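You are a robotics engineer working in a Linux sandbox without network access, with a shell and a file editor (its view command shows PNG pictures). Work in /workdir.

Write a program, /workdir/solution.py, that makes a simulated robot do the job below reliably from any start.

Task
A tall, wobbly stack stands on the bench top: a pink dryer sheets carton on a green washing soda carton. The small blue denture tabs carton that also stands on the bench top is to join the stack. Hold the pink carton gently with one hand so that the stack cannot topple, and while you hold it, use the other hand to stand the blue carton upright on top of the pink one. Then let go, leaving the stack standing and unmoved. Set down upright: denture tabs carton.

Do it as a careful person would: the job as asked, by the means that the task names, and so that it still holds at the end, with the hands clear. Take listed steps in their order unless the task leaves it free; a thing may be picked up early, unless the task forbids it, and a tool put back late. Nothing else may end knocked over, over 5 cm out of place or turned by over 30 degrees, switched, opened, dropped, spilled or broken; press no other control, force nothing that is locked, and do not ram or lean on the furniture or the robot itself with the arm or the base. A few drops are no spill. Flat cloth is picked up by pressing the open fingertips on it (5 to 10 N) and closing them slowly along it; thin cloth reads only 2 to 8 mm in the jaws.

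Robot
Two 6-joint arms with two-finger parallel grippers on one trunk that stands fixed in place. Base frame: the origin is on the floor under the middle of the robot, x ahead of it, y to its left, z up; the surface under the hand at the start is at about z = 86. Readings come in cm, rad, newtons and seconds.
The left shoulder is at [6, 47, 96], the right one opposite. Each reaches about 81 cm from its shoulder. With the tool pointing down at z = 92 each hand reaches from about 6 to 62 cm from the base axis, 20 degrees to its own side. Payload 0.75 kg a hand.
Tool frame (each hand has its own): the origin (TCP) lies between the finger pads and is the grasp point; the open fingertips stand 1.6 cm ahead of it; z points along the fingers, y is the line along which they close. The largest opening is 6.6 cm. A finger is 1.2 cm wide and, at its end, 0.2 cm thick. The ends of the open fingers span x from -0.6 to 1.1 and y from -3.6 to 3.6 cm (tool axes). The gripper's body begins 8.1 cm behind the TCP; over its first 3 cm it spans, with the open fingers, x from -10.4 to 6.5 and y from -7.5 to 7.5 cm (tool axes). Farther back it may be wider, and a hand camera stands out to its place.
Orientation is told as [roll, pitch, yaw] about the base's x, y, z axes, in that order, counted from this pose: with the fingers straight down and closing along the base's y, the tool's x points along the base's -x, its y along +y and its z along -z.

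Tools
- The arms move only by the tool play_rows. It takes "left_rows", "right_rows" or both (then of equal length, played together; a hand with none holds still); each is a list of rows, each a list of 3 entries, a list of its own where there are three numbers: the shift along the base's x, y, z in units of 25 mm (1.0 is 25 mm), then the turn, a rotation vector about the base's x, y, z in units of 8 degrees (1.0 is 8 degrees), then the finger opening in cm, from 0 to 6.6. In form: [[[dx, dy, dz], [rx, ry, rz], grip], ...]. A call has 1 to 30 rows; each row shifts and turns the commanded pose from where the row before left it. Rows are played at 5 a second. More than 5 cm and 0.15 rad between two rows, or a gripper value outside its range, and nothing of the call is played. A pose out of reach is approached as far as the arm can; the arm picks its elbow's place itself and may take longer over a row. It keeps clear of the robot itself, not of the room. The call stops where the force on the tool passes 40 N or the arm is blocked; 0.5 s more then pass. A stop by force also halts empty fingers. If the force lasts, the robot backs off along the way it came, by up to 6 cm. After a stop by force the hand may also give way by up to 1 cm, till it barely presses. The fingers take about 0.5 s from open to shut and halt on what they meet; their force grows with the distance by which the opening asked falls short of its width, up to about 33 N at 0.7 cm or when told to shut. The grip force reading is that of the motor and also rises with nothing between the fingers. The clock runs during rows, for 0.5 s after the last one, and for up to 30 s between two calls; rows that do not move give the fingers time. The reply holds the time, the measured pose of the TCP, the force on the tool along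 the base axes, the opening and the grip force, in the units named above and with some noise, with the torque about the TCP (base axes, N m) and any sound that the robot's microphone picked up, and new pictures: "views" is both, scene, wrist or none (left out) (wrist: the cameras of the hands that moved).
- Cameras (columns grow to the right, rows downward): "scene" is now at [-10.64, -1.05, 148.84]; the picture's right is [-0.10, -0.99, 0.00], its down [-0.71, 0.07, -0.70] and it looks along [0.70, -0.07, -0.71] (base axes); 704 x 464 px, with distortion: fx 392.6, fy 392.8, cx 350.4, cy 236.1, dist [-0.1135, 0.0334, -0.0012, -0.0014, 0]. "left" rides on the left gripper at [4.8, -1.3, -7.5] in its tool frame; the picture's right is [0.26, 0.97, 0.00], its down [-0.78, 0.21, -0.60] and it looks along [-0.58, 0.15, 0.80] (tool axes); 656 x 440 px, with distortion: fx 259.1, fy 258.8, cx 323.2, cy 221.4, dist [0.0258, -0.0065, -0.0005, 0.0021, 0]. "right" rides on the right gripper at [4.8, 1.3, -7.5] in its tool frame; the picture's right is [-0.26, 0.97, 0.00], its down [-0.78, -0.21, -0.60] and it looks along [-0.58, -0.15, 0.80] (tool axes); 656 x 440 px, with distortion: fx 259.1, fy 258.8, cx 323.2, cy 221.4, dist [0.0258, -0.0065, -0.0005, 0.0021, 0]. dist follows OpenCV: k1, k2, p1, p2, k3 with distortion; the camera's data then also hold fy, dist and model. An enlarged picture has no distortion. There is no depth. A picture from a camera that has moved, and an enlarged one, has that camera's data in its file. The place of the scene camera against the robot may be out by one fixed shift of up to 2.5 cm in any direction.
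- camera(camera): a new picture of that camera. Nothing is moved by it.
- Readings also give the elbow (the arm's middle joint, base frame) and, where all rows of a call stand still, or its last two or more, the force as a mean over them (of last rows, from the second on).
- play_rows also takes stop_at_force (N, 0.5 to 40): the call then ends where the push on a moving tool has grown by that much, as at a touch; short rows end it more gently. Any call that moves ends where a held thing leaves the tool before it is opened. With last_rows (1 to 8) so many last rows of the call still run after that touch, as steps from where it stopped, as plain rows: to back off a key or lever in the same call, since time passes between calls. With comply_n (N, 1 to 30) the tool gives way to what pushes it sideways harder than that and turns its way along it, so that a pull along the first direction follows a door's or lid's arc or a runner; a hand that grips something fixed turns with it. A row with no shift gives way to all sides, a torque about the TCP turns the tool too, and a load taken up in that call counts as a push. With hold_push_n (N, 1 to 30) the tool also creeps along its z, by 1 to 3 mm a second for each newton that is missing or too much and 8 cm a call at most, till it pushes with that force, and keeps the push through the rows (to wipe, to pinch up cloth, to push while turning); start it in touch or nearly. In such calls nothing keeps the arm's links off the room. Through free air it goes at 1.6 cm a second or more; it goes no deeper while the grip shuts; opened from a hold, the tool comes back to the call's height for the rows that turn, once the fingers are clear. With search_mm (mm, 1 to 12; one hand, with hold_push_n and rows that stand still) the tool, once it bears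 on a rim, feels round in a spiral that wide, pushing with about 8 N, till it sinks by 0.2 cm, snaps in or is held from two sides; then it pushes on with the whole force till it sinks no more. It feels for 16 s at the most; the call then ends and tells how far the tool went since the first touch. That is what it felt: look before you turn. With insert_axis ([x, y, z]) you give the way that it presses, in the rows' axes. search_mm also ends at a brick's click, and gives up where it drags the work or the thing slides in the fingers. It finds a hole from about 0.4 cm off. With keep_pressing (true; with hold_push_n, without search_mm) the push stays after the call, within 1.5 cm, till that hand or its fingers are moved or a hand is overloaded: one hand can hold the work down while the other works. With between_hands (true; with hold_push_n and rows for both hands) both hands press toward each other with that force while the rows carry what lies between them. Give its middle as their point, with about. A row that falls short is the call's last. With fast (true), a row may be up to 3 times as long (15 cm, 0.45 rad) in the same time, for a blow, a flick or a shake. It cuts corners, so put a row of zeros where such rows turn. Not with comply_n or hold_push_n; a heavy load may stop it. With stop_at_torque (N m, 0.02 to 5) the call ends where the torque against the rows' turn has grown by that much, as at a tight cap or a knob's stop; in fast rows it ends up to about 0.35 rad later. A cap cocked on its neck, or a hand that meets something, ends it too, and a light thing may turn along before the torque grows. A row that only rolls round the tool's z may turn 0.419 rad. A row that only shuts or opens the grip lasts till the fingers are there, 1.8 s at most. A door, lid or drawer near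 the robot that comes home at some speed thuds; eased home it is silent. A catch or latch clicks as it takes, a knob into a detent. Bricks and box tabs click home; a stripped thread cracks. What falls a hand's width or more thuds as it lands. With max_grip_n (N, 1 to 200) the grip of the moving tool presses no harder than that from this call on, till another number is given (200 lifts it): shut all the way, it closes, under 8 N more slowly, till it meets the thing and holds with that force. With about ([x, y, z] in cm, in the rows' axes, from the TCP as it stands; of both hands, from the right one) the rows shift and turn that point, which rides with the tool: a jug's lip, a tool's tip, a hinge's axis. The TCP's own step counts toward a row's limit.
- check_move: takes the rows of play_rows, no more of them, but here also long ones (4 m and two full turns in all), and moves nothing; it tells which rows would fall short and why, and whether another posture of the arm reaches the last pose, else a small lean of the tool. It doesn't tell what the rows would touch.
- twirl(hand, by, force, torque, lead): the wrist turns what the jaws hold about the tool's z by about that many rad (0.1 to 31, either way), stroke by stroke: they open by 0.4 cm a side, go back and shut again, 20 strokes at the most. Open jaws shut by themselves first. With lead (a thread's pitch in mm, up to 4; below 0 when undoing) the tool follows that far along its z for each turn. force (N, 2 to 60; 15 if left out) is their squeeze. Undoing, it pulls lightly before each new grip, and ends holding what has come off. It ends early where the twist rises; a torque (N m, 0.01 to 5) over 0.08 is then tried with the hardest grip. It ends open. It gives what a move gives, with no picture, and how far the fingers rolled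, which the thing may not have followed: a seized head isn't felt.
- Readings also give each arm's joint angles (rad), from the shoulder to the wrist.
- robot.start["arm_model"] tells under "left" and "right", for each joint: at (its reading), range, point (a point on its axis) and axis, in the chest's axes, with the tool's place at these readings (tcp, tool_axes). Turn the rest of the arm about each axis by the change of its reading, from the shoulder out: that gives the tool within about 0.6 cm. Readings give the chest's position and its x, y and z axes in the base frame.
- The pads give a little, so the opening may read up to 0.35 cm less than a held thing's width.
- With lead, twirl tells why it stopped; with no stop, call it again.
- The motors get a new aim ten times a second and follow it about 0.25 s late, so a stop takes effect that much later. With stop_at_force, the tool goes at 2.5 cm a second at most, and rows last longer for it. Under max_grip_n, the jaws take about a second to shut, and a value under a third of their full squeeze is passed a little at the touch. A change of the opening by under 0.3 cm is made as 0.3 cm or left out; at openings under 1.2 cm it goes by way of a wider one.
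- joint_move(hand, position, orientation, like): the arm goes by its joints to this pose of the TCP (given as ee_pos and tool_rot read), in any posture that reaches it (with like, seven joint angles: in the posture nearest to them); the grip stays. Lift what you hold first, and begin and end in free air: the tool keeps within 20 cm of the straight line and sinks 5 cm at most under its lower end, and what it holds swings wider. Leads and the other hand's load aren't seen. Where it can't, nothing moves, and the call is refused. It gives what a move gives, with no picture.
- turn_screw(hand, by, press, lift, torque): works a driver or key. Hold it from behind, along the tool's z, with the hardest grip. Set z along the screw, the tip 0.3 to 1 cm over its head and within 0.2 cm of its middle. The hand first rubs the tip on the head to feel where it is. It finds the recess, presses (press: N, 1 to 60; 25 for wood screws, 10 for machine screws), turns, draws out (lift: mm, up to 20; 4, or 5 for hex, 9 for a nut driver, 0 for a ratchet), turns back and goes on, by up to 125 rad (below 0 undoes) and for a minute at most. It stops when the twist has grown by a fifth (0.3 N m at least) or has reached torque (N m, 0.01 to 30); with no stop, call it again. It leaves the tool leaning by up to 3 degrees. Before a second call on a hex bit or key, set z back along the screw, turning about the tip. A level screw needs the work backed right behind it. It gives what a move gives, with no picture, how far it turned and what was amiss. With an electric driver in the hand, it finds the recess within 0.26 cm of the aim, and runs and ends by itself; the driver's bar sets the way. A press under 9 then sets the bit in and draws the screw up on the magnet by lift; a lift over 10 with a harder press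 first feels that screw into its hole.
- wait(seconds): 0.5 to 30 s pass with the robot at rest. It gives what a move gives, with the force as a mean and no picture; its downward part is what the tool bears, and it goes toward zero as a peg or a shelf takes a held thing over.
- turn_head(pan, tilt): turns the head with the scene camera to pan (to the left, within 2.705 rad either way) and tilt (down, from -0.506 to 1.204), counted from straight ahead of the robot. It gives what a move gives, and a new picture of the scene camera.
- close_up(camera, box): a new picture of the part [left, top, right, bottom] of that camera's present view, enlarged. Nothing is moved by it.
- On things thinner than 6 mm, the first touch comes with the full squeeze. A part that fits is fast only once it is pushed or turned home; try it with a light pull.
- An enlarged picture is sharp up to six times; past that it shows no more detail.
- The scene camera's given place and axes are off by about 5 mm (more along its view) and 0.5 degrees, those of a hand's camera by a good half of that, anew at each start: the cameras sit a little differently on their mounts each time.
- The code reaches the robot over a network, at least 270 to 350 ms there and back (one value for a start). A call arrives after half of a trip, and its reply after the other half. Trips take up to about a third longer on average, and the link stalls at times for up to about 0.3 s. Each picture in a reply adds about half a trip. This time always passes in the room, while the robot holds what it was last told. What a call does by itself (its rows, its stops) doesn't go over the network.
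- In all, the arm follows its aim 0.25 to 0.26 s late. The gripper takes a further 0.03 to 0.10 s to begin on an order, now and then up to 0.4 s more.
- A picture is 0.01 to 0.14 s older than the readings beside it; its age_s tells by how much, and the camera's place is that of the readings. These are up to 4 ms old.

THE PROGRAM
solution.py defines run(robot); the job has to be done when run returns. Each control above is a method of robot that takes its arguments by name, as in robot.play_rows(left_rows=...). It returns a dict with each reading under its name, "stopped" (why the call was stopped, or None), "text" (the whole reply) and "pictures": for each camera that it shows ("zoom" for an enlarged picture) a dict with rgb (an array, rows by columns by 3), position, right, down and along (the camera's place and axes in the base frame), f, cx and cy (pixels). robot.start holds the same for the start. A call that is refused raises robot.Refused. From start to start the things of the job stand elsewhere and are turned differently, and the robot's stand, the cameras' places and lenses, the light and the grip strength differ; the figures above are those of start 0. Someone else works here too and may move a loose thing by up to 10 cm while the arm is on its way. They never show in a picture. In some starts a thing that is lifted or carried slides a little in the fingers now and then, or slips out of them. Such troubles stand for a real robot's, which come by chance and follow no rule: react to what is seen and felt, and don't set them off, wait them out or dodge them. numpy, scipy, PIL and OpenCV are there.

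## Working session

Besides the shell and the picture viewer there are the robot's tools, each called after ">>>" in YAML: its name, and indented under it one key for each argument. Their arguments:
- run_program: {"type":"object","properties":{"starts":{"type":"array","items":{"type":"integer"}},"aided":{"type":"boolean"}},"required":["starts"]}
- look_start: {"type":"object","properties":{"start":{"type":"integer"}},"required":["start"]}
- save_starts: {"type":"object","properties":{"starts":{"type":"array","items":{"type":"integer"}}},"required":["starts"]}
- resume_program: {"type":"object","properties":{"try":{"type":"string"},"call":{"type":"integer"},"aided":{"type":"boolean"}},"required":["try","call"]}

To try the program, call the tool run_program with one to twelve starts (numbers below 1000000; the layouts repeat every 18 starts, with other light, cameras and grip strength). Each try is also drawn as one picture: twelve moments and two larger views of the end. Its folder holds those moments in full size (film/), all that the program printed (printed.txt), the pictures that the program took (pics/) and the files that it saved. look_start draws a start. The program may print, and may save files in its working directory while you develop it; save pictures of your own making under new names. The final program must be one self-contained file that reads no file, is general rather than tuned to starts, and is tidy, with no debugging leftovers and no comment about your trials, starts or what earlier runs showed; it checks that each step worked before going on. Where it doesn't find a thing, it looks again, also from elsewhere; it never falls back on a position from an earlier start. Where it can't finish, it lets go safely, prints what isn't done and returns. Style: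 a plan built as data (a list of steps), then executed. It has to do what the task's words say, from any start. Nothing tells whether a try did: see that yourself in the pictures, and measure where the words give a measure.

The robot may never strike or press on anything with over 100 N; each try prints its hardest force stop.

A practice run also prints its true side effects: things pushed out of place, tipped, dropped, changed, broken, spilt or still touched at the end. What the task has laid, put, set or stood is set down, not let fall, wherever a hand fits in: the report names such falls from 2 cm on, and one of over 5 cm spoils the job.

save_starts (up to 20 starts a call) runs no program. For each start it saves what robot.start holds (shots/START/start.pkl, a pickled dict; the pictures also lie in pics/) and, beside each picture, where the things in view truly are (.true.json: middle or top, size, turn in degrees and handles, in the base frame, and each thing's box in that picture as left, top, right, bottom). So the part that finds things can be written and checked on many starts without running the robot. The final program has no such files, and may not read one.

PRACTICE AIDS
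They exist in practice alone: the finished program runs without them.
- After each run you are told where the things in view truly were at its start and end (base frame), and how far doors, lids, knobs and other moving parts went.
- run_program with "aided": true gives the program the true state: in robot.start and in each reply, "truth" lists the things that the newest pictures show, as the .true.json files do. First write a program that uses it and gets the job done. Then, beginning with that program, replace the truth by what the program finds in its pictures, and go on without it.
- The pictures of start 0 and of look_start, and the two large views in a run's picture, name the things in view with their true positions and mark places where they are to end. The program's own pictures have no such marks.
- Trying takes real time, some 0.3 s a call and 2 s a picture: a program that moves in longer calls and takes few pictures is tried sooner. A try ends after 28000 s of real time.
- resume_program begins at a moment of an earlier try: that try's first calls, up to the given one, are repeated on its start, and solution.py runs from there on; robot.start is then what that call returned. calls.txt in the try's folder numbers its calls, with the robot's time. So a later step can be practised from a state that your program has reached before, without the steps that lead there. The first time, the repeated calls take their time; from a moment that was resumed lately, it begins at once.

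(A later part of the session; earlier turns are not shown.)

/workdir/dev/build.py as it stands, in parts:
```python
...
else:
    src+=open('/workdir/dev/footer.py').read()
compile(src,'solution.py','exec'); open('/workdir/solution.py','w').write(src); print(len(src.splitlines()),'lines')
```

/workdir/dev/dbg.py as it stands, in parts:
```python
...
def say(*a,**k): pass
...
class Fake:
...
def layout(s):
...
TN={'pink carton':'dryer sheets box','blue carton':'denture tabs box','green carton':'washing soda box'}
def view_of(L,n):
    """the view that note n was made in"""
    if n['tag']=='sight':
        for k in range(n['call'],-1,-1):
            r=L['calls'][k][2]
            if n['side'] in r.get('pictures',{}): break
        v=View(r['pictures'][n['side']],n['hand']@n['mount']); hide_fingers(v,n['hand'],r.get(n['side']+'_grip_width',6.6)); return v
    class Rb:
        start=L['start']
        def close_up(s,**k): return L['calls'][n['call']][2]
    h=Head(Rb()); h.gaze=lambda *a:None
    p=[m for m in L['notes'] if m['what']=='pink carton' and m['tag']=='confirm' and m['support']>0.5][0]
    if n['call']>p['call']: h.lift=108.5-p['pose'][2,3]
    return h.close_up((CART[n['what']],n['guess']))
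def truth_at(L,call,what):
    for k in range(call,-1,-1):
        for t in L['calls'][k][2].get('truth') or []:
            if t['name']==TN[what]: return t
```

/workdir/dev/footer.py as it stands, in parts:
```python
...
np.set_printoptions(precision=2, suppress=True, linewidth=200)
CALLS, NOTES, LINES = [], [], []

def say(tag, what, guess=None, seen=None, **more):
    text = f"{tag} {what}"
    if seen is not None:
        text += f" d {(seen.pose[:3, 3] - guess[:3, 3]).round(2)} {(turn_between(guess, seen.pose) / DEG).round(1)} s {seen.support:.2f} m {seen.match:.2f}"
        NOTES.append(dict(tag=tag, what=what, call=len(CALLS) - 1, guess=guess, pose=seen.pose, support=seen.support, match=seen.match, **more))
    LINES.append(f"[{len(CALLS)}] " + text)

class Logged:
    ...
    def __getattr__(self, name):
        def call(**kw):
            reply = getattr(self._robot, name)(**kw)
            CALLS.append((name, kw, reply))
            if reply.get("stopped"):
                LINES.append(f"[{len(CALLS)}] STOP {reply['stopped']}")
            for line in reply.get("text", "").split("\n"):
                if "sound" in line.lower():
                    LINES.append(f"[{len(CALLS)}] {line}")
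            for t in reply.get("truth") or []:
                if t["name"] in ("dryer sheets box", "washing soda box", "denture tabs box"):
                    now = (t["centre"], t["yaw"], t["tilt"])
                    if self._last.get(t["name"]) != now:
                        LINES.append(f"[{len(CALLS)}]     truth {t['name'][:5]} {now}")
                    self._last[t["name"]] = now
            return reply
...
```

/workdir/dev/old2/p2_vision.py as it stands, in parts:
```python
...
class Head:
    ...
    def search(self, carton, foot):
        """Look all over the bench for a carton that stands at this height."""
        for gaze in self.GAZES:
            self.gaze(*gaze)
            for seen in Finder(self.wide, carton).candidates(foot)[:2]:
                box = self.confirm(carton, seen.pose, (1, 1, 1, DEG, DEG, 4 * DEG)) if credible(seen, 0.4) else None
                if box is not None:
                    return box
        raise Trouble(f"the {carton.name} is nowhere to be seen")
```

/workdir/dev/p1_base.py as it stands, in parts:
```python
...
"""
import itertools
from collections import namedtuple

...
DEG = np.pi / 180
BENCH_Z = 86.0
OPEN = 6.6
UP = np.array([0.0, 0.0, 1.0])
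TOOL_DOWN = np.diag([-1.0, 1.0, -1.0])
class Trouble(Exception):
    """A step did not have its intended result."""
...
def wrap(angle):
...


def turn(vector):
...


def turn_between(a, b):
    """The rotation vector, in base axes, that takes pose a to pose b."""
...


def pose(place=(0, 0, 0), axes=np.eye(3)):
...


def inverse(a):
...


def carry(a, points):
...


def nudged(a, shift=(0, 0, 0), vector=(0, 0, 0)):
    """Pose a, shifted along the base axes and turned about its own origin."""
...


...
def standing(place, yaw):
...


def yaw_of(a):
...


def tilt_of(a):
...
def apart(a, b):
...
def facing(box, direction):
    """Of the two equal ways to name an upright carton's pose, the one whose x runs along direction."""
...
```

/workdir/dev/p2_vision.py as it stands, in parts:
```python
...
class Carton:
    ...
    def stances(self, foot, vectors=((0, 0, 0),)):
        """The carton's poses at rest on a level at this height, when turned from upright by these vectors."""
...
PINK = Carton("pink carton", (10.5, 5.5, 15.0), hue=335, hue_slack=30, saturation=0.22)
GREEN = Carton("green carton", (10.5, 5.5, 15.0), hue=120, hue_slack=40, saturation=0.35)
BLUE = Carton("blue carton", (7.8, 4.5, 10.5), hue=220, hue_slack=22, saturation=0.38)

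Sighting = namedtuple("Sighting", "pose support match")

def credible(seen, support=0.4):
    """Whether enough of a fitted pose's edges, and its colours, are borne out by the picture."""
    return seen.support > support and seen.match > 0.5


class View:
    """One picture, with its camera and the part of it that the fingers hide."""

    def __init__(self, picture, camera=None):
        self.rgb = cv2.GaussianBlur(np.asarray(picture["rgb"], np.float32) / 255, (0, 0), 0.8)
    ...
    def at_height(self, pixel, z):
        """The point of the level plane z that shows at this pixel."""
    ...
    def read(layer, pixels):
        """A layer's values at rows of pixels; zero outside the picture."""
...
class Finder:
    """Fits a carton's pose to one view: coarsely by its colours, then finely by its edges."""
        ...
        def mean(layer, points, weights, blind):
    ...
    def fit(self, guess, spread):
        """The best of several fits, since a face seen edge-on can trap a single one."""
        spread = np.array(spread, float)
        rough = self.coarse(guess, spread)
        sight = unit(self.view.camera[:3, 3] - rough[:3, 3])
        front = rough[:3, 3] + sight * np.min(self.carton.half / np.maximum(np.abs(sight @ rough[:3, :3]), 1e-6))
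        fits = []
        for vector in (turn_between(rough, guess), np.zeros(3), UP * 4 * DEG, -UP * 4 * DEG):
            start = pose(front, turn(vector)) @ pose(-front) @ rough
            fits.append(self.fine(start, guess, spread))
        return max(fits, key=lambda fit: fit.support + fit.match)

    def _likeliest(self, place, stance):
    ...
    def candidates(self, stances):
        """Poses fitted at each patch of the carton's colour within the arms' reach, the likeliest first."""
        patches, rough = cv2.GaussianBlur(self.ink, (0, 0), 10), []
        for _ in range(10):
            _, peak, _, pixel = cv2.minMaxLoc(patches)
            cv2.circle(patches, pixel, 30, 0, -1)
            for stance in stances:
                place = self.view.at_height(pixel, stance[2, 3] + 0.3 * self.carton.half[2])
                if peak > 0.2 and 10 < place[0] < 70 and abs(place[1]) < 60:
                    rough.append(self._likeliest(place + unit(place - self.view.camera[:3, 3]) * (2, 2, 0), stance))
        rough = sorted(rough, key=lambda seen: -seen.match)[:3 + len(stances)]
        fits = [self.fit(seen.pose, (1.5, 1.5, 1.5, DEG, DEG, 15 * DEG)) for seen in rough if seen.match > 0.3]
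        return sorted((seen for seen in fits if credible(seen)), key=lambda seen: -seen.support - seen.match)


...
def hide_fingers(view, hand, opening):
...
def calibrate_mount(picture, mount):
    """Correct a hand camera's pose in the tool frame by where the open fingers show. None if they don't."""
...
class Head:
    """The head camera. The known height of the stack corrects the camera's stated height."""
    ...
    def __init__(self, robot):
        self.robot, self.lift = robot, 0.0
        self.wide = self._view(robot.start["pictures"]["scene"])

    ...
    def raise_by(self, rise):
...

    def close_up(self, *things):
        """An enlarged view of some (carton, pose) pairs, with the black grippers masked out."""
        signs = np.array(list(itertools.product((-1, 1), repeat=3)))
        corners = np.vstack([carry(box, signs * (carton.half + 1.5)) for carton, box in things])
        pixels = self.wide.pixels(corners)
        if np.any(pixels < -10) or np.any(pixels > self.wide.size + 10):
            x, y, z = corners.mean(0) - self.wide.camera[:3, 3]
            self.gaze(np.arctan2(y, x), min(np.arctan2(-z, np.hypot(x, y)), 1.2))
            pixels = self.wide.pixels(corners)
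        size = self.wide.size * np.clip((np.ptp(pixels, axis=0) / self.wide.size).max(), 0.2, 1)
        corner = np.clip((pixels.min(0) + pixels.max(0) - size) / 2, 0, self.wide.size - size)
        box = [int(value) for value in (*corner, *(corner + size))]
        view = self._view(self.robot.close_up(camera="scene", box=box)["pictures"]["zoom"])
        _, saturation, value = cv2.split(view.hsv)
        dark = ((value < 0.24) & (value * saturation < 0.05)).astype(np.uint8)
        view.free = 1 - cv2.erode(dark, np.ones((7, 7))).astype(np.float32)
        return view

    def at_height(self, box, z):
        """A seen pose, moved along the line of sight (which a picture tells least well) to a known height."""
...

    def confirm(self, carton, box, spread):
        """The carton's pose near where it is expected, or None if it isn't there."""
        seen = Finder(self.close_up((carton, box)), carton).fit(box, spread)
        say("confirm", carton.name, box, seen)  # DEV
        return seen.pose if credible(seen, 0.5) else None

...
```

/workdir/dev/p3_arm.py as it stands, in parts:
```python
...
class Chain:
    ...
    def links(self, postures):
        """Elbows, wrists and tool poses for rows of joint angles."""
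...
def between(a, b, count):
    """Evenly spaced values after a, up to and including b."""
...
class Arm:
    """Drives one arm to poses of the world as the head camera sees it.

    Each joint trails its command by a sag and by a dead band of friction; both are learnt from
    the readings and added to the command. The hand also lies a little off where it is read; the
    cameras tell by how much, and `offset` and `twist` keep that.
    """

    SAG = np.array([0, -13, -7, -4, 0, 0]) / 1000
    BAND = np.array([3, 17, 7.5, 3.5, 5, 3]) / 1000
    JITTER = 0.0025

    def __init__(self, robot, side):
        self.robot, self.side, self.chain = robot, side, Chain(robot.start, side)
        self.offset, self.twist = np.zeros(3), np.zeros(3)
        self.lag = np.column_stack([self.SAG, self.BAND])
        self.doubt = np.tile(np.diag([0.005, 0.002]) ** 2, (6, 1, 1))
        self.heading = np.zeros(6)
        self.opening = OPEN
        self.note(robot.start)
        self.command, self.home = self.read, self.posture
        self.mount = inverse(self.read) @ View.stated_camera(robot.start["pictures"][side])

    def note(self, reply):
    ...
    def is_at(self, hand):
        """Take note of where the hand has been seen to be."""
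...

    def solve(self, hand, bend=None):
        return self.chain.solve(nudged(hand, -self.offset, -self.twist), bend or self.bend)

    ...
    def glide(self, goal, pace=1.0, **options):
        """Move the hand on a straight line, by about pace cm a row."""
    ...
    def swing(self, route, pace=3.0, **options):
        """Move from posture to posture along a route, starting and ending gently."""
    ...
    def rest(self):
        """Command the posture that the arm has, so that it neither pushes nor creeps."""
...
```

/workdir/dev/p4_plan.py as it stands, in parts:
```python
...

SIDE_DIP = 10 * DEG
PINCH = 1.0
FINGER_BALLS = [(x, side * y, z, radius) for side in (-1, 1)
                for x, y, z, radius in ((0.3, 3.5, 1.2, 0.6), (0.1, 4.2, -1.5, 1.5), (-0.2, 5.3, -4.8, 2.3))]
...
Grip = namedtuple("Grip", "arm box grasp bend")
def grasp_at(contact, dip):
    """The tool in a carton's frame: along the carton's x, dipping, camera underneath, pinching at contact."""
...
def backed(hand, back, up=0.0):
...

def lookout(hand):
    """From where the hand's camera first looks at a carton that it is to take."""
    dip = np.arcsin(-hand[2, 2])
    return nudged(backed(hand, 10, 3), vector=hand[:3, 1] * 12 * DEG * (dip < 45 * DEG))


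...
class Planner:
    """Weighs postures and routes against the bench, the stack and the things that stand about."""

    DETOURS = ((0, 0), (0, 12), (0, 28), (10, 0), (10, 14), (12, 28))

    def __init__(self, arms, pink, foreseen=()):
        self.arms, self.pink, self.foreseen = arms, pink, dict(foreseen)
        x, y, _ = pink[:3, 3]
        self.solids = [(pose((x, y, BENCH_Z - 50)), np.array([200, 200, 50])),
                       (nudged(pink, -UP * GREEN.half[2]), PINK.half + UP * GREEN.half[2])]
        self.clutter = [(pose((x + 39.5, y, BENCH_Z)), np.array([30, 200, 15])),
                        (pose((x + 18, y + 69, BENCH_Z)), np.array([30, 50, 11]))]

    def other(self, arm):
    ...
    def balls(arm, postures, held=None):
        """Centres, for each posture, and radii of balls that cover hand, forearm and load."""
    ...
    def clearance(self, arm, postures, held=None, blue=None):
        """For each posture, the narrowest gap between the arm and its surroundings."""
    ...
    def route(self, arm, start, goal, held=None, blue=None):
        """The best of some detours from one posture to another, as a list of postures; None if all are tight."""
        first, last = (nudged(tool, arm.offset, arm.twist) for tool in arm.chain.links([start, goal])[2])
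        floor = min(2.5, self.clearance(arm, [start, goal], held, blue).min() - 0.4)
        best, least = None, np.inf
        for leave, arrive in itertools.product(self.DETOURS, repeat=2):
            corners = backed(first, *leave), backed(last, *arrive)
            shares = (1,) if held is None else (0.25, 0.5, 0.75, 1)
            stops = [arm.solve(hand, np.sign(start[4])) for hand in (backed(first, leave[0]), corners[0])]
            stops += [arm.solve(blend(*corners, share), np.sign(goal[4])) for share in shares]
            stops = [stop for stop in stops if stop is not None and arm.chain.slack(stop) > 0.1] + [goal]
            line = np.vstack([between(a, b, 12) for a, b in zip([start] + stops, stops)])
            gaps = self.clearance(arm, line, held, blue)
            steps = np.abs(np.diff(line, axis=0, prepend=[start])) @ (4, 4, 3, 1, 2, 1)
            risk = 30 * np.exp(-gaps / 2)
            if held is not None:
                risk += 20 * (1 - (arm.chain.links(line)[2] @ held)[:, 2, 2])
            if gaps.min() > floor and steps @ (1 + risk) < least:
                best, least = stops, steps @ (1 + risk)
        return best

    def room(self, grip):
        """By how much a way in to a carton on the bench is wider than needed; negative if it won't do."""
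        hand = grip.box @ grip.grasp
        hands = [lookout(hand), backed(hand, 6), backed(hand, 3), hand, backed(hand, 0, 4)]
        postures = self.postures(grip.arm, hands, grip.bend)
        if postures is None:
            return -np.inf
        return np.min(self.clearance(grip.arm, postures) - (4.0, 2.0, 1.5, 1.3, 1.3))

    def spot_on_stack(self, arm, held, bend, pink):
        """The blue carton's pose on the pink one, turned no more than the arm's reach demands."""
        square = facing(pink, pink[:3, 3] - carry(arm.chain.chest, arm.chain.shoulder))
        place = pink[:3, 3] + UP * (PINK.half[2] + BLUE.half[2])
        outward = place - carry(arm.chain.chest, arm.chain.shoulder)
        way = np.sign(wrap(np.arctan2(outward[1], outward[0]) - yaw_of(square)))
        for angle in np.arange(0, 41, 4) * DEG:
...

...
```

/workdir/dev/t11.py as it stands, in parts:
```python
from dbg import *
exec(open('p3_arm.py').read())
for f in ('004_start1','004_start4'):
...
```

```bash
cd /workdir/dev
python3 - <<'E'
def sub(f,a,b):
    s=open(f).read(); assert s.count(a)==1,(f,a,s.count(a)); open(f,'w').write(s.replace(a,b))
f='p2_vision.py'
sub(f,'''    return seen.support > support and seen.match > 0.5
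''','''    return seen.support > support and seen.match > 0.5


def merit(seen):
    """Ranks fitted poses; where the picture hardly tells them apart, an upright one wins."""
    return seen.support + seen.match + 0.1 * seen.pose[2, 2]
''')
sub(f,'''        return max(fits, key=lambda fit: fit.support + fit.match)
''','''        return max(fits, key=merit)

    def locate(self, guess, doubt, support=0.4):
        """The carton's pose within about doubt cm of a guess, or failing that farther off; None if not there."""
        for shift in (doubt, 2 * doubt + 0.3):
            seen = self.fit(guess, [shift] * 3 + [min(2.5 * shift, 8) * DEG] * 3)
            say("locate", self.carton.name, guess, seen, view=self.view, doubt=shift)  # DEV
            if credible(seen, support):
                return seen.pose
        return None
''')
sub(f,'''        return sorted((seen for seen in fits if credible(seen)), key=lambda seen: -seen.support - seen.match)''',
'''        return sorted(filter(credible, fits), key=merit, reverse=True)''')
s=open(f).read(); a=s.index('    def confirm(')
s=s[:a]+'''    def inspect(self, carton, box, shift=1.0):
        """The best fit of a carton that is expected to rest about there."""
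        view = self.close_up((carton, box))
        seen = Finder(view, carton).fit(box, [shift] * 3 + [DEG, DEG, 4 * shift * DEG])
        say("inspect", carton.name, box, seen, view=view)  # DEV
        return seen

    def scan(self, carton, stances):
        """The carton's pose in the latest wide view, or None."""
        rough = Finder(self.wide, carton).candidates(stances)[:3]
        fits = [self.inspect(carton, seen.pose) for seen in rough if merit(seen) > merit(rough[0]) - 0.25]
        fits = [seen for seen in fits if credible(seen, 0.45)]
        return max(fits, key=merit).pose if fits else None
'''
open(f,'w').write(s)

f='p3_arm.py'
sub(f,'''        self.opening = OPEN
        self.note''','''        self.opening, self.load, self.way_out = OPEN, None, []
        self.note''')
sub(f,'''    cameras tell by how much, and `offset` and `twist` keep that.
''','''    cameras tell by how much, and `offset` and `twist` keep that. `load` is the pose of the blue
    carton in the tool frame while the hand carries it.
''')
sub(f,'''    def solve(self, hand, bend=None):''','''    def view(self, reply):
        view = View(reply["pictures"][self.side], self.hand @ self.mount)
        hide_fingers(view, self.hand, self.width)
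        return view

    def solve(self, hand, bend=None):''')
s=open(f).read()
s+='''
    def holds(self, carton):
        return self.opening < OPEN and abs(self.width + 0.1 - 2 * carton.half[1]) < 0.5

    def mark(self, hand):
        """Add a pose to the way by which the hand is to come back out."""
        self.way_out.append(nudged(hand, -self.offset, -self.twist))

    def back_out(self):
        while self.way_out:
            self.glide(nudged(self.way_out.pop(), self.offset, self.twist))
'''
open(f,'w').write(s)

f='p4_plan.py'
sub(f,'SIDE_DIP = 10 * DEG\nPINCH = 1.0\n','''SIDE_DIP = 14 * DEG
OTHER_DIPS = np.array([60, 72, 45, 30, 14, 210, 225]) * DEG
CONTACTS = np.array([(0, 0, 1.25), (-1.5, 0, 2.0)])
PINCH = 1.0
LIFT = 4.0
''')
sub(f,'''def lookout(hand):
    """From where the hand's camera first looks at a carton that it is to take."""
    dip = np.arcsin(-hand[2, 2])
    return nudged(backed(hand, 10, 3), vector=hand[:3, 1] * 12 * DEG * (dip < 45 * DEG))
''','''def lookout(hand, up=0.5):
    """From where the hand's camera first looks at a carton that it is to take."""
    return nudged(backed(hand, 10, up), vector=hand[:3, 1] * 10 * DEG * (hand[2, 2] > -0.6))


def perch(hand):
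    """Over the lookout, and higher than the carton."""
    return lookout(hand, 5.0 if hand[2, 2] > -0.6 else 1.5)
''')
sub(f,'''        self.arms, self.pink, self.foreseen = arms, pink, dict(foreseen)
''','''        self.arms, self.pink, self.foreseen = arms, pink, {}
        self.leeway, self.failed = 0.0, []
''')
sub(f,'def __init__(self, arms, pink, foreseen=()):','def __init__(self, arms, pink):')
sub(f,'''                risk += 20 * (1 - (arm.chain.links(line)[2] @ held)[:, 2, 2])
''','''                loads = arm.chain.links(line)[2] @ held
                risk += 20 * (1 - loads[:, 2, 2]) + 2 * np.maximum(loads[:, 2, 3] - loads[[0, -1], 2, 3].max(), 0)
''')
s=open(f).read(); a=s.index('    def room('); b=s.index('    def spot_on_stack')
s=s[:a]+'''    def room(self, grip):
        """By how much the way in to a carton is wider than needed; negative if it won't do."""
        hand = grip.box @ grip.grasp
        hands = [perch(hand), lookout(hand), backed(hand, 6), backed(hand, 3), hand, backed(hand, 0, LIFT)]
        postures = self.postures(grip.arm, hands, grip.bend)
        failures = sum(apart(hand, other) < 1.5 and hand[:3, 2] @ other[:3, 2] > 0.99 for other in self.failed)
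        if postures is None or failures > 1:
            return -np.inf
        return np.min(self.clearance(grip.arm, postures) - (4.0, 4.0, 2.0, 1.5, 1.3, 1.3)) + self.leeway

'''+s[b:]
a=s.index('    def spot_on_stack'); 
s=s[:a]+'''    def spot_on_stack(self, arm, held, bend):
        """The blue carton's pose on the pink one, turned no more than the arm's reach demands."""
        place = self.pink[:3, 3] + UP * (PINK.half[2] + BLUE.half[2])
        outward = place - carry(arm.chain.chest, arm.chain.shoulder)
        square = yaw_of(facing(self.pink, outward))
        way = np.sign(wrap(np.arctan2(outward[1], outward[0]) - square))
        for angle in np.arange(0, 41, 4) * DEG:
            spot = standing(place, square + way * angle)
            hand = spot @ inverse(held)
            if self.postures(arm, [backed(hand, 10, LIFT), backed(hand, 0, 2.5), hand], bend) is not None:
                return spot
        return None

    def hold(self, arm):
        """The grip on the pink carton's narrow side that is nearer to this arm."""
        box = facing(self.pink, self.pink[:3, 3] - carry(arm.chain.chest, arm.chain.shoulder))
        return Grip(arm, box, grasp_at(np.array([3.0 - PINK.half[0], 0, 1.0]), SIDE_DIP), 1)

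    def grips(self, arm, blue, dips):
        """The grips on the blue carton that there is room for, the roomiest first."""
        grips = [Grip(arm, box, grasp_at(contact, dip), bend) for contact in CONTACTS[:1 + bool(self.leeway)]
                 for dip in dips for box in both_ways(blue) for bend in (1, -1)]
        scored = [(min(self.room(grip), 2), rank, grip) for rank, grip in enumerate(grips)]
        return [grip for room, rank, grip in sorted(scored, key=lambda row: 0.01 * row[1] - row[0]) if room > 0]

    def can_carry(self, grip, spot, back):
        """Whether the arm gets to this grip, and with the carton from there to a hover by the spot."""
        arm, hand = grip.arm, grip.box @ grip.grasp
        look, lifted, there = (arm.solve(each, grip.bend) for each in
                               (perch(hand), backed(hand, 0, LIFT), backed(spot @ grip.grasp, back, LIFT)))
        return (there is not None and self.route(arm, arm.posture, look, blue=grip.box) is not None
                and self.route(arm, lifted, there, inverse(grip.grasp)) is not None)

    def side_grip(self, arm, blue):
        """A grip from the carton's side, the only kind with which the arm reaches the top of the stack."""
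        hold = self.hold(self.other(arm))
        ahead = copy.copy(self)
        ahead.foreseen = {hold.arm: hold.arm.solve(hold.box @ hold.grasp, hold.bend)}
        if ahead.foreseen[hold.arm] is None:
            return None
        for grip in ahead.grips(arm, blue, [SIDE_DIP]):
            spot = self.spot_on_stack(arm, inverse(grip.grasp), grip.bend)
            if spot is not None and ahead.can_carry(grip, spot, 10):
                return grip
        return None

    def shift(self, arm, blue):
        """Some other grip, and a spot on the bench to which it takes the carton for a grip from the side."""
        x, y, _ = self.pink[:3, 3]
        spots = [standing((x + ahead, y + left, 0), yaw * DEG) @ stance
                 for stance in BLUE.stances(BENCH_Z, TUMBLES[:1 if blue[2, 2] > -0.5 else 3])
                 for ahead, left, yaw in self.FREE_SPOTS]
        spots = [spot for spot in spots if apart(spot, blue) > 2 or abs(spot[:3, 0] @ blue[:3, 0]) < 0.95]
        spots = [spot for spot in spots if any(self.grips(each, spot, [SIDE_DIP]) for each in self.arms)]
        for grip in self.grips(arm, blue, OTHER_DIPS):
            for spot in (each for spot in spots for each in both_ways(spot)):
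                if self.room(grip._replace(box=spot)) > self.leeway and self.can_carry(grip, spot, 0):
                    return grip, spot
        return None
'''
s=s.replace('''(10, 14), (12, 28))
''','''(10, 14), (12, 28))
    FREE_SPOTS = ((-2, -24, 75), (-6, -20, 85), (-2, -24, 25), (-13, -12, 85), (-13, 2, -85), (-13, 2, 90))
''')
open(f,'w').write(s)
sub('p1_base.py','import itertools\n','import copy\nimport itertools\n')
sub('p2_vision.py','''saturation=0.38)
''','''saturation=0.38)
TUMBLES = ((0, 0, 0), (0, 90, 0), (0, -90, 0), (90, 0, 0), (-90, 0, 0), (180, 0, 0))
''')
E
cat > p5_job.py <<'E'


# ---------------------------------------------------------------- the job

STEADYING_FORCE, CARRYING_FORCE = 6.0, 10.0
PINK_STANCES = PINK.stances(BENCH_Z + 2 * GREEN.half[2])
STACK_TOP = PINK_STANCES[0][2, 3] + PINK.half[2]
BLUE_STANCES = BLUE.stances(BENCH_Z, TUMBLES) + BLUE.stances(STACK_TOP)


class Job:
    """What is known of the cartons and the hands, and the steps that work on them."""

    def __init__(self, robot):
        self.robot, self.head = robot, Head(robot)
        self.arms = [Arm(robot, "right"), Arm(robot, "left")]
        self.pink = self.blue = self.planner = self.grip = self.holder = self.origin = self.spot = None

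    # ------------------------------------------------------------ looking

    def search(self, carton, stances):
        """Look all over the bench with the head, and failing that from the sides with the free hands."""
        for gaze in Head.GAZES:
            self.head.gaze(*gaze)
            box = self.head.scan(carton, stances)
            if box is not None:
                return box
        for arm in self.arms:
            if arm is not self.holder:
                for rough in self.survey(arm, carton, stances)[:2]:
                    seen = self.head.inspect(carton, rough.pose, 3.0)
                    if credible(seen, 0.45):
                        return seen.pose
                    if carton is BLUE and credible(rough, 0.6):
                        return rough.pose
        raise Trouble(f"the {carton.name} is nowhere to be seen")

    def survey(self, arm, carton, stances):
        """Turn a parked hand's camera on the middle of the bench; gives what it finds there."""
        inward = turn(UP * -np.sign(arm.hand[1, 3]) * 80 * DEG) @ turn((0, -20 * DEG, 0)) @ TOOL_DOWN
        reply = arm.glide(pose(arm.hand[:3, 3] + (10, 0, 0), inward), 2.0, views="wrist")
        if carton is BLUE:
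            self.sight(arm, reply, PINK, self.pink, 3.0)
        view = arm.view(reply)
        arm.swing([arm.home])
        arm.is_at(arm.read)
        return Finder(view, carton).candidates(stances)

    def check_unmoved(self, carton, box):
        """Raise if the head sees that a carton has been moved. One that is merely hidden passes."""
        seen = self.head.inspect(carton, box, 0.7)
        now = seen.pose if credible(seen, 0.45) else None
        if now is None:
            self.head.gaze(*self.head.toward(box[:3, 3]))
            now = self.head.scan(carton, BLUE_STANCES if carton is BLUE else PINK_STANCES)
        if now is not None and (apart(self.head.at_height(now, box[2, 3]), box) > 1.5
                                or abs(now[:3, 1] @ box[:3, 1]) < np.cos(6 * DEG)):
            raise Trouble(f"the {carton.name} has been moved")

    @staticmethod
    def sight(arm, reply, carton, box, doubt):
        """Work out where a hand truly is from how its camera sees a carton of known pose; whether it could."""
        seen = Finder(arm.view(reply), carton).locate(box, doubt)
        if seen is not None:
            arm.is_at(box @ inverse(seen) @ arm.hand)
        return seen is not None

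    @staticmethod
    def see_grip(arm, reply):
        """Measure with the hand's camera how the blue carton hangs in the fingers; gives how far it has slid."""
        if not arm.holds(BLUE):
            raise Trouble(f"the blue carton has slipped out of the {arm.side} hand")
        before = arm.hand @ arm.load
        seen = Finder(arm.view(reply), BLUE).locate(before, 1.0)
        if seen is None:
            return 0.0
        arm.load = inverse(arm.hand) @ seen
        return apart(before, seen) + 5 * np.linalg.norm(turn_between(before, seen))

    def see_over_stack(self, guess, doubt, standing_there=False):
        """The blue carton's pose, measured against the pink one in the same picture."""
        view = self.head.close_up((BLUE, guess), (PINK, self.pink))
        blue = Finder(view, BLUE).locate(guess, doubt, 0.3)
        pink = Finder(view, PINK).locate(self.pink, 0.4)
        if pink is None or apart(self.head.at_height(pink, self.pink[2, 3]), self.pink) > 2.5:
            raise Trouble("the pink carton is not where it stood")
        if blue is None:
            raise Trouble("the blue carton cannot be made out over the stack")
        if standing_there:
            if abs(blue[2, 3] - pink[2, 3] - PINK.half[2] - BLUE.half[2]) > 1.2:
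                raise Trouble("the blue carton is not on the pink one")
            blue = self.head.at_height(blue, STACK_TOP + BLUE.half[2])
        return nudged(blue, self.pink[:3, 3] - self.head.at_height(pink, self.pink[2, 3])[:3, 3])

    # ------------------------------------------------------------ handling

    def travel(self, arm, hand, bend, **options):
        """Go round the obstacles to a hand pose."""
        goal, loose = arm.solve(hand, bend), all(each.load is None for each in self.arms)
        route = goal is not None and self.planner.route(arm, arm.posture, goal, arm.load, self.blue if loose else None)
        if not route:
            raise Trouble(f"the {arm.side} arm finds no clear way")
        return arm.swing(route, 3.0 if arm.load is None else 2.0, **options)

    def steer(self, arm, goal, carton, box, doubt, aside):
        """Bring the hand to a pose by a carton, correcting by its camera till it is less than aside cm off line."""
        for _ in range(5):
            if not self.sight(arm, arm.glide(goal, views="wrist"), carton, box, doubt):
                raise Trouble(f"the {arm.side} hand does not see the {carton.name} before it")
            doubt = max(0.4 * doubt, 0.3)
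            miss = carry(inverse(goal), arm.hand[:3, 3] + 1.6 * arm.hand[:3, 2]) - (0, 0, 1.6)
            say("  miss", f"{miss.round(2)} {(turn_between(goal, arm.hand) / DEG).round(1)} off {arm.offset.round(2)} tw {(arm.twist / DEG).round(1)}")  # DEV
            if (abs(miss[1]) < aside and np.linalg.norm(miss) < 0.6 + aside
                    and np.linalg.norm(turn_between(goal, arm.hand)) < 3 * DEG):
                return
        raise Trouble(f"the {arm.side} hand cannot line up with the {carton.name}")

    def take(self, grip, carton, force):
        """Steer the open hand round a carton, and close it."""
        arm, box, hand = grip.arm, grip.box, grip.box @ grip.grasp
        aside = 0.3 * (OPEN / 2 - carton.half[1])
        outside = np.abs(grip.grasp[::2, 2]) @ carton.half[::2] + grip.grasp[:3, 3] @ grip.grasp[:3, 2] + 1.7
        self.check_unmoved(carton, box)
        self.travel(arm, perch(hand), grip.bend)
        self.check_unmoved(carton, box)
        self.planner.failed.append(hand)
        for goal, doubt, slack in ((lookout(hand), 2.0, 0.9), (backed(hand, outside + 1), 0.8, aside),
                                   (backed(hand, outside / 2), 0.3, aside), (hand, 0.3, aside)):
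            arm.mark(arm.hand)
            self.steer(arm, goal, carton, box, doubt, slack)
        arm.grip(0, force)
        say("  gripped", f"width {arm.width}")  # DEV
        if not arm.holds(carton):
            raise Trouble(f"the {arm.side} hand has not got the {carton.name}")
        self.planner.failed.pop()

    def lift(self, grip):
        arm = grip.arm
        self.take(grip, BLUE, CARRYING_FORCE)
        arm.load, arm.way_out = inverse(arm.hand) @ grip.box, []
        self.origin = grip, arm.offset, arm.twist
        if self.see_grip(arm, arm.glide(backed(arm.hand, 0, LIFT), views="wrist")) > 1.5:
            raise Trouble("the blue carton has slid in the fingers")

    @staticmethod
    def lower(arm, spot):
        """Lower the blue carton till the hand sinks no farther, which means that the carton rests."""
        hand = spot @ inverse(arm.load)
        for depth in np.arange(0.7, 3.8, 0.6):
            goal = backed(hand, 0, -depth)
            arm.glide(goal, 0.35, learn=False)
            say("  lower", f"depth {depth:.1f} miss {(arm.hand[:3, 3] - goal[:3, 3]).round(2)}")  # DEV
            if arm.hand[2, 3] - goal[2, 3] > 0.55:
                arm.rest()
                return
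        raise Trouble("the blue carton finds nothing to rest on")

    def put_down(self, arm, spot, bend):
        """Carry the blue carton to a spot, set it down and let go."""
        self.see_grip(arm, self.travel(arm, backed(spot @ inverse(arm.load), 0, LIFT), bend, views="wrist"))
        guess = arm.hand @ arm.load
        seen = Finder(self.head.close_up((BLUE, guess)), BLUE).locate(guess, 1.2)
        if seen is not None:
            arm.is_at(seen @ inverse(arm.load))
        arm.glide(backed(spot @ inverse(arm.load), 0, 1.2))
        self.lower(arm, spot)
        self.let_go(arm)

    def let_go(self, arm):
        """Open a hand and draw it out."""
        if arm.opening < OPEN:
            arm.rest()
            arm.grip(OPEN, CARRYING_FORCE)
            if arm.width < OPEN - 0.4:
                arm.grip(OPEN, 3 * CARRYING_FORCE)
        if arm.load is not None:
            self.blue, arm.load, arm.way_out = arm.hand @ arm.load, None, []
            arm.mark(backed(arm.hand, 10, 3))
            arm.mark(backed(arm.hand, 5, 1))
        if arm is self.holder:
            self.holder = None
        arm.back_out()

    def withdraw(self, arm):
        """Put back what a hand carries, let go, and park the arm."""
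        if arm.load is not None and arm.holds(BLUE):
            arm.back_out()
            grip, arm.offset, arm.twist = self.origin
            self.put_down(arm, grip.box, grip.bend)
        self.let_go(arm)
        if np.abs(arm.posture - arm.home).max() > 0.2 and self.planner is not None:
            self.travel(arm, nudged(arm.chain.links(arm.home)[2][0], arm.offset, arm.twist), 1)
        arm.is_at(arm.read)

    def regroup(self):
        for arm in self.arms:
            if arm is not self.holder:
                self.withdraw(arm)

    def give_up(self):
        for arm in sorted(self.arms, key=lambda arm: arm is self.holder):
            for _ in range(3):
                try:
                    self.withdraw(arm)
                    break
                except (Trouble, self.robot.Refused) as trouble:
                    print(f"Could not withdraw the {arm.side} hand: {trouble}.")

    # ------------------------------------------------------------ steps

    def align_cameras(self):
        for arm in self.arms:
            mount = calibrate_mount(self.robot.start["pictures"][arm.side], arm.mount)
            if mount is None:
                mount = calibrate_mount(self.robot.camera(camera=arm.side)["pictures"][arm.side], arm.mount)
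            say("mount", f"{arm.side} {mount is not None}")  # DEV
            if mount is not None:
                arm.mount = mount

    def find_stack(self):
        box, stance = self.search(PINK, PINK_STANCES), PINK_STANCES[0]
        if abs(box[2, 3] - stance[2, 3]) > 6 or tilt_of(box) > 8 * DEG:
            raise Trouble("the pink carton does not stand on the green one")
        self.head.raise_by(stance[2, 3] - box[2, 3])
        self.pink = standing((*box[:2, 3], 0), yaw_of(box)) @ stance
        self.planner = Planner(self.arms, self.pink)

    def find_blue(self):
        box = self.search(BLUE, BLUE_STANCES)
        stance = min(BLUE_STANCES, key=lambda stance: np.abs(stance[2] - box[2]) @ (10, 10, 10, 1))
        if np.abs(stance[2] - box[2]) @ (10, 10, 10, 1) > 4:
            raise Trouble("the blue carton does not rest on the bench")
        place = self.head.at_height(box, stance[2, 3])[:2, 3]
        self.blue = standing((*place, 0), yaw_of(box @ inverse(stance))) @ stance

    def _next_move(self):
        """A grip on the blue carton, and the spot on the bench that it must go to first, if any."""
        def order(option):
            arm, leeway = option
            return arm is self.holder, leeway, apart(arm.chain.links(arm.home)[2][0], self.blue)

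        for arm, self.planner.leeway in sorted(itertools.product(self.arms, (0.0, 0.7)), key=order):
            if arm is self.holder:
                self.withdraw(arm)
            grip = self.planner.side_grip(arm, self.blue)
            move = (grip, None) if grip else self.planner.shift(arm, self.blue)
            if move is not None:
                say("grip", f"{arm.side} az {yaw_of(move[0].box) / DEG:.0f} dip {np.arcsin(-move[0].grasp[2, 2]) / DEG:.0f} bend {move[0].bend} leeway {self.planner.leeway} to {move[1] is not None and (move[1][:2, 3].round(), round(yaw_of(move[1]) / DEG))}")  # DEV
                return move
        raise Trouble("no hand has room to take the blue carton")

    def choose_grip(self):
        """Find a grip from the side; where there is none, first move the carton to where there is."""
        for _ in range(4):
            self.grip, spot = self._next_move()
            if spot is None:
                return
            self.lift(self.grip)
            self.put_down(self.grip.arm, spot, self.grip.bend)
            self.withdraw(self.grip.arm)
            self.find_blue()
        raise Trouble("the blue carton does not come to stand where a hand can take it")

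    def hold_pink(self):
        arm = self.planner.other(self.grip.arm)
        if self.holder is not arm:
            self.take(self.planner.hold(arm), PINK, STEADYING_FORCE)
            self.holder = arm

    def pick_up_blue(self):
        self.lift(self.grip)

    def _choose_spot(self, arm):
        self.spot = self.planner.spot_on_stack(arm, arm.load, self.grip.bend)
        if self.spot is None:
            raise Trouble(f"the {arm.side} arm does not reach the top of the stack")

    def _see_load(self, arm, doubt, standing_there=False):
        """Correct the hand's pose by where the blue carton shows; gives how far that is from its spot."""
        if not arm.holds(BLUE):
            raise Trouble(f"the blue carton has slipped out of the {arm.side} hand")
        blue = self.see_over_stack(arm.hand @ arm.load, doubt, standing_there)
        arm.is_at(blue @ inverse(arm.load))
        say("  load", f"{(blue[:3, 3] - self.spot[:3, 3]).round(2)} tilt {tilt_of(blue) / DEG:.1f}")  # DEV
        return blue[:3, 3] - self.spot[:3, 3], tilt_of(blue)

    def bring_blue(self):
        arm = self.grip.arm
        self._choose_spot(arm)
        hover = backed(self.spot @ inverse(arm.load), 10, LIFT)
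        self.see_grip(arm, self.travel(arm, hover, self.grip.bend, views="wrist"))
        self._see_load(arm, 2.0)
        self._choose_spot(arm)
        hover = backed(self.spot @ inverse(arm.load), 10, LIFT)
        if arm.hand[2, 3] < hover[2, 3] - 1.5:
            arm.glide(hover)
        arm.mark(hover)

    def line_up_blue(self):
        arm = self.grip.arm
        for height in (2.5, 1.2, 1.2, 1.2, 1.2):
            arm.glide(backed(self.spot @ inverse(arm.load), 0, height))
            miss, tilt = self._see_load(arm, 0.7)
            if height > 2:
                arm.mark(arm.hand)
            elif np.linalg.norm(miss[:2]) < 0.5 and tilt < 2 * DEG:
                return
        if np.linalg.norm(miss[:2]) > 1.0 or tilt > 5 * DEG:
            raise Trouble("the blue carton cannot be lined up over the pink one")

    def set_down_blue(self):
        arm = self.grip.arm
        for allowed in (0.6, 0.8, 1.2):
            self.holder.note(self.robot.wait(seconds=0.5))
            if not self.holder.holds(PINK):
                self.withdraw(self.holder)
                raise Trouble("the hold on the pink carton is lost")
            self.lower(arm, self.spot)
            miss, tilt = self._see_load(arm, 0.5, standing_there=True)
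            if np.linalg.norm(miss[:2]) < allowed and tilt < 5 * allowed * DEG:
                return
            arm.glide(backed(arm.hand, 0, 1.2), 0.5)
            arm.glide(backed(self.spot @ inverse(arm.load), 0, 1.2), 0.5)
        raise Trouble("the blue carton does not come to stand in the middle of the pink one")

    def release_blue(self):
        self.let_go(self.grip.arm)

    def check_stack(self):
        blue = self.see_over_stack(self.blue, 0.5, standing_there=True)
        say("  stack", f"{(blue[:3, 3] - self.pink[:3, 3]).round(2)} tilt {tilt_of(blue) / DEG:.1f}")  # DEV
        if np.linalg.norm(blue[:2, 3] - self.pink[:2, 3]) > 1.6 or tilt_of(blue) > 6 * DEG:
            raise Trouble("the blue carton does not stand squarely on the pink one")

    def release_pink(self):
        if self.holder is not None:
            self.let_go(self.holder)


Step = namedtuple("Step", "words action again_from")

FIND_STACK, FIND_BLUE = "find the stack", "find the blue carton"
PLAN = [
    Step("align the hand cameras", Job.align_cameras, None),
    Step(FIND_STACK, Job.find_stack, None),
    Step(FIND_BLUE, Job.find_blue, None),
    Step("get a clear way to grip the blue carton", Job.choose_grip, FIND_BLUE),
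    Step("hold the pink carton", Job.hold_pink, FIND_STACK),
    Step("pick up the blue carton", Job.pick_up_blue, FIND_BLUE),
    Step("bring the blue carton to the stack", Job.bring_blue, FIND_BLUE),
    Step("line the blue carton up over the pink one", Job.line_up_blue, FIND_BLUE),
    Step("stand the blue carton on the pink one", Job.set_down_blue, FIND_BLUE),
    Step("let go of the blue carton", Job.release_blue, None),
    Step("check that the blue carton stands", Job.check_stack, FIND_BLUE),
    Step("let go of the pink carton", Job.release_pink, None),
    Step("draw both hands clear", Job.regroup, None),
    Step("check that the stack stands unmoved", Job.check_stack, FIND_STACK),
]
SETBACKS = 7


def run(robot):
    job, names, index = Job(robot), [step.words for step in PLAN], 0
    for _ in range(SETBACKS + 1):
        try:
            job.regroup()
            for index in range(index, len(PLAN)):
                say("==", names[index])  # DEV
                PLAN[index].action(job)
            print("Done: the blue carton stands on the stack, and both hands are clear.")
            return
        except (Trouble, robot.Refused) as trouble:
            print(f"Could not {names[index]}: {trouble}.")
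            say("!!", str(trouble))  # DEV
            index = names.index(PLAN[index].again_from or names[index])
    job.give_up()
    print("Not done: " + ", ".join(names[index:]) + ".")
E
python3 - <<'E'
def sub(f,a,b):
    s=open(f).read(); assert s.count(a)==1,(f,a,s.count(a)); open(f,'w').write(s.replace(a,b))
f='p2_vision.py'
sub(f,'''            x, y, z = corners.mean(0) - self.wide.camera[:3, 3]
            self.gaze(np.arctan2(y, x), min(np.arctan2(-z, np.hypot(x, y)), 1.2))
''','''            self.gaze(*self.toward(corners.mean(0)))
''')
sub(f,'''    def close_up(self''','''    def toward(self, place):
        x, y, z = place - self.wide.camera[:3, 3]
        return np.arctan2(y, x), min(np.arctan2(-z, np.hypot(x, y)), 1.2)

    def close_up(self''')
sub('footer.py','''        NOTES.append(dict(''','''        v = more.pop("view")
        more.update(camera=v.camera.copy(), free=np.packbits(v.free > 0.5), pic=PICS[0])
        text += " " + PICS[0][1]
        NOTES.append(dict(''')
sub('footer.py','CALLS, NOTES, LINES = [], [], []','CALLS, NOTES, LINES, PICS = [], [], [], [None]')
sub('footer.py','''            if reply.get("stopped"):''','''            for cam in reply.get("pictures") or {}:
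                PICS[0] = (len(CALLS) - 1, cam)
            if reply.get("stopped"):''')
s=open('dbg.py').read(); a=s.index('def view_of'); b=s.index('def truth_at')
s=s[:a]+'''def view_of(L,n):
    v=View(L['calls'][n['pic'][0]][2]['pictures'][n['pic'][1]],n['camera'])
    v.free=np.unpackbits(n['free'])[:v.free.size].reshape(v.free.shape).astype(np.float32); return v
'''+s[b:]
open('dbg.py','w').write(s)
E
cat > t14.py <<'E'
from dbg import *
R=Fake(0); arms=[Arm(R,'right'),Arm(R,'left')]
def desc(g,P):
    h=g.box@g.grasp
    r=P.route(g.arm,g.arm.posture,g.arm.solve(perch(h),g.bend),blue=g.box); line=np.vstack([between(x,y,12) for x,y in zip([g.arm.posture]+r,r)])
    c,rad=P.balls(g.arm,line); near=np.linalg.norm(c[...,:2]-g.box[:2,3],axis=2)<18
    return f"{g.arm.side} az {yaw_of(g.box)/DEG:.0f} dip {np.arcsin(-h[2,2])/DEG:.0f} bend {g.bend} room {P.room(g):.1f} low {(c[...,2]-rad)[near].min()-86:.1f} elbow {g.arm.solve(lookout(h),g.bend)[2]:.1f}"
for s in range(18):
    pink,blue=layout(s); P=Planner(arms,pink); t=time.time(); o=''
    for a in sorted(arms,key=lambda arm: apart(arm.chain.links(arm.home)[2][0], blue)):
        g=P.side_grip(a,blue)
        if g:
            sp=P.spot_on_stack(a,inverse(g.grasp),g.bend); o='SIDE '+desc(g,P)+f' place az {yaw_of(sp)/DEG:.0f}'
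            h=g.box@g.grasp; l=a.solve(backed(h,0,4),g.bend); r=P.route(a,l,a.solve(backed(sp@g.grasp,10,4),g.bend),inverse(g.grasp))
            line=np.vstack([between(x,y,12) for x,y in zip([l]+r,r)]); o+=f' tilt {np.arccos((a.chain.links(line)[2]@inverse(g.grasp))[:,2,2].min())/DEG:.0f} q5min {np.abs(line[:,4]).min():.2f} gap {P.clearance(a,line[12:],inverse(g.grasp)).min():.1f}'
            break
        x=P.shift(a,blue)
        if x:
            g,sp=x; h=g.box@g.grasp; l=a.solve(backed(h,0,4),g.bend); r=P.route(a,l,a.solve(backed(sp@g.grasp,0,4),g.bend),inverse(g.grasp))
            line=np.vstack([between(x,y,12) for x,y in zip([l]+r,r)]); z=(a.chain.links(line)[2]@inverse(g.grasp))[:,2,3]-91.25
            o='SHIFT '+desc(g,P)+f' to {sp[:2,3]} {yaw_of(sp)/DEG:.0f} z {z.min():.1f}..{z.max():.1f}'; break
    print(s,blue[:2,3],o,f't{time.time()-t:.1f}')
E
python3 t14.py
```

```text
0 [ 37.6 -32. ] SIDE right az -2 dip 14 bend 1 room 1.1 low 12.8 elbow 2.7 place az 90 tilt 5 q5min 0.49 gap 5.7 t0.4
1 [52.6 -9.9] SIDE right az 9 dip 14 bend 1 room 1.1 low 12.8 elbow 2.0 place az 78 tilt 5 q5min 0.34 gap 3.0 t0.4
2 [ 44.  -15.8]  t0.1
3 [ 33.  -25.1] SIDE right az 2 dip 14 bend 1 room 1.1 low 12.8 elbow 2.6 place az 90 tilt 6 q5min 0.43 gap 5.7 t0.4
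4 [ 36.9 -15.8] SIDE right az -43 dip 14 bend 1 room 1.1 low 12.8 elbow 1.2 place az 90 tilt 22 q5min 0.49 gap 3.6 t0.3
5 [ 28.6 -24.2] SIDE right az 0 dip 14 bend 1 room 1.1 low 12.8 elbow 2.5 place az 90 tilt 6 q5min 0.45 gap 5.6 t0.4
6 [35.4 -8.8] SHIFT right az 47 dip 60 bend 1 room 2.9 low 15.7 elbow 1.9 to [ 39. -19.] 75 z 4.0..4.0 t0.4
7 [ 47.1 -22.9] SIDE right az 5 dip 14 bend 1 room 1.1 low 12.8 elbow 2.5 place az 78 tilt 3 q5min 0.42 gap 5.8 t0.4
8 [ 44.3 -13.2] SIDE right az 26 dip 14 bend 1 room 1.1 low 12.8 elbow 2.5 place az 90 tilt 4 q5min 0.39 gap 5.9 t0.4
9 [33. -7.] SIDE right az -15 dip 14 bend 1 room 1.1 low 12.8 elbow 1.5 place az 90 tilt 10 q5min 0.55 gap 3.9 t0.4
10 [ 30.9 -21.2] SIDE right az 74 dip 14 bend 1 room 1.1 low 12.8 elbow 2.7 place az 90 tilt 1 q5min 0.91 gap 3.5 t0.4
11 [ 33.  -20.6] SIDE right az 51 dip 14 bend -1 room 1.1 low 12.8 elbow 2.9 place az 90 tilt 4 q5min 0.46 gap 3.5 t0.4
12 [ 41.6 -21.8] SHIFT right az -84 dip 72 bend 1 room 1.5 low 16.6 elbow 1.0 to [ 39. -19.] 75 z 3.8..4.0 t0.4
13 [ 43.5 -23.8] SHIFT right az 81 dip 45 bend 1 room 0.2 low 14.1 elbow 1.9 to [ 39. -24.] 75 z 4.0..4.0 t0.5
14 [38.1 -7.4] SHIFT right az 104 dip 45 bend 1 room 1.8 low 14.1 elbow 1.6 to [ 39. -19.] 75 z 4.0..4.0 t0.5
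15 [ 38.9 -24.2] SIDE right az -53 dip 14 bend 1 room 1.1 low 12.8 elbow 1.5 place az 90 tilt 15 q5min 0.62 gap 3.6 t0.4
16 [35.8 -7.3] SIDE right az 74 dip 14 bend 1 room 1.1 low 12.8 elbow 2.4 place az 90 tilt 3 q5min 0.80 gap 6.4 t0.4
17 [31.9 -2.2] SHIFT left az -54 dip 60 bend 1 room 0.1 low 15.7 elbow 1.6 to [28.  7.] -85 z 4.0..4.0 t0.5
```

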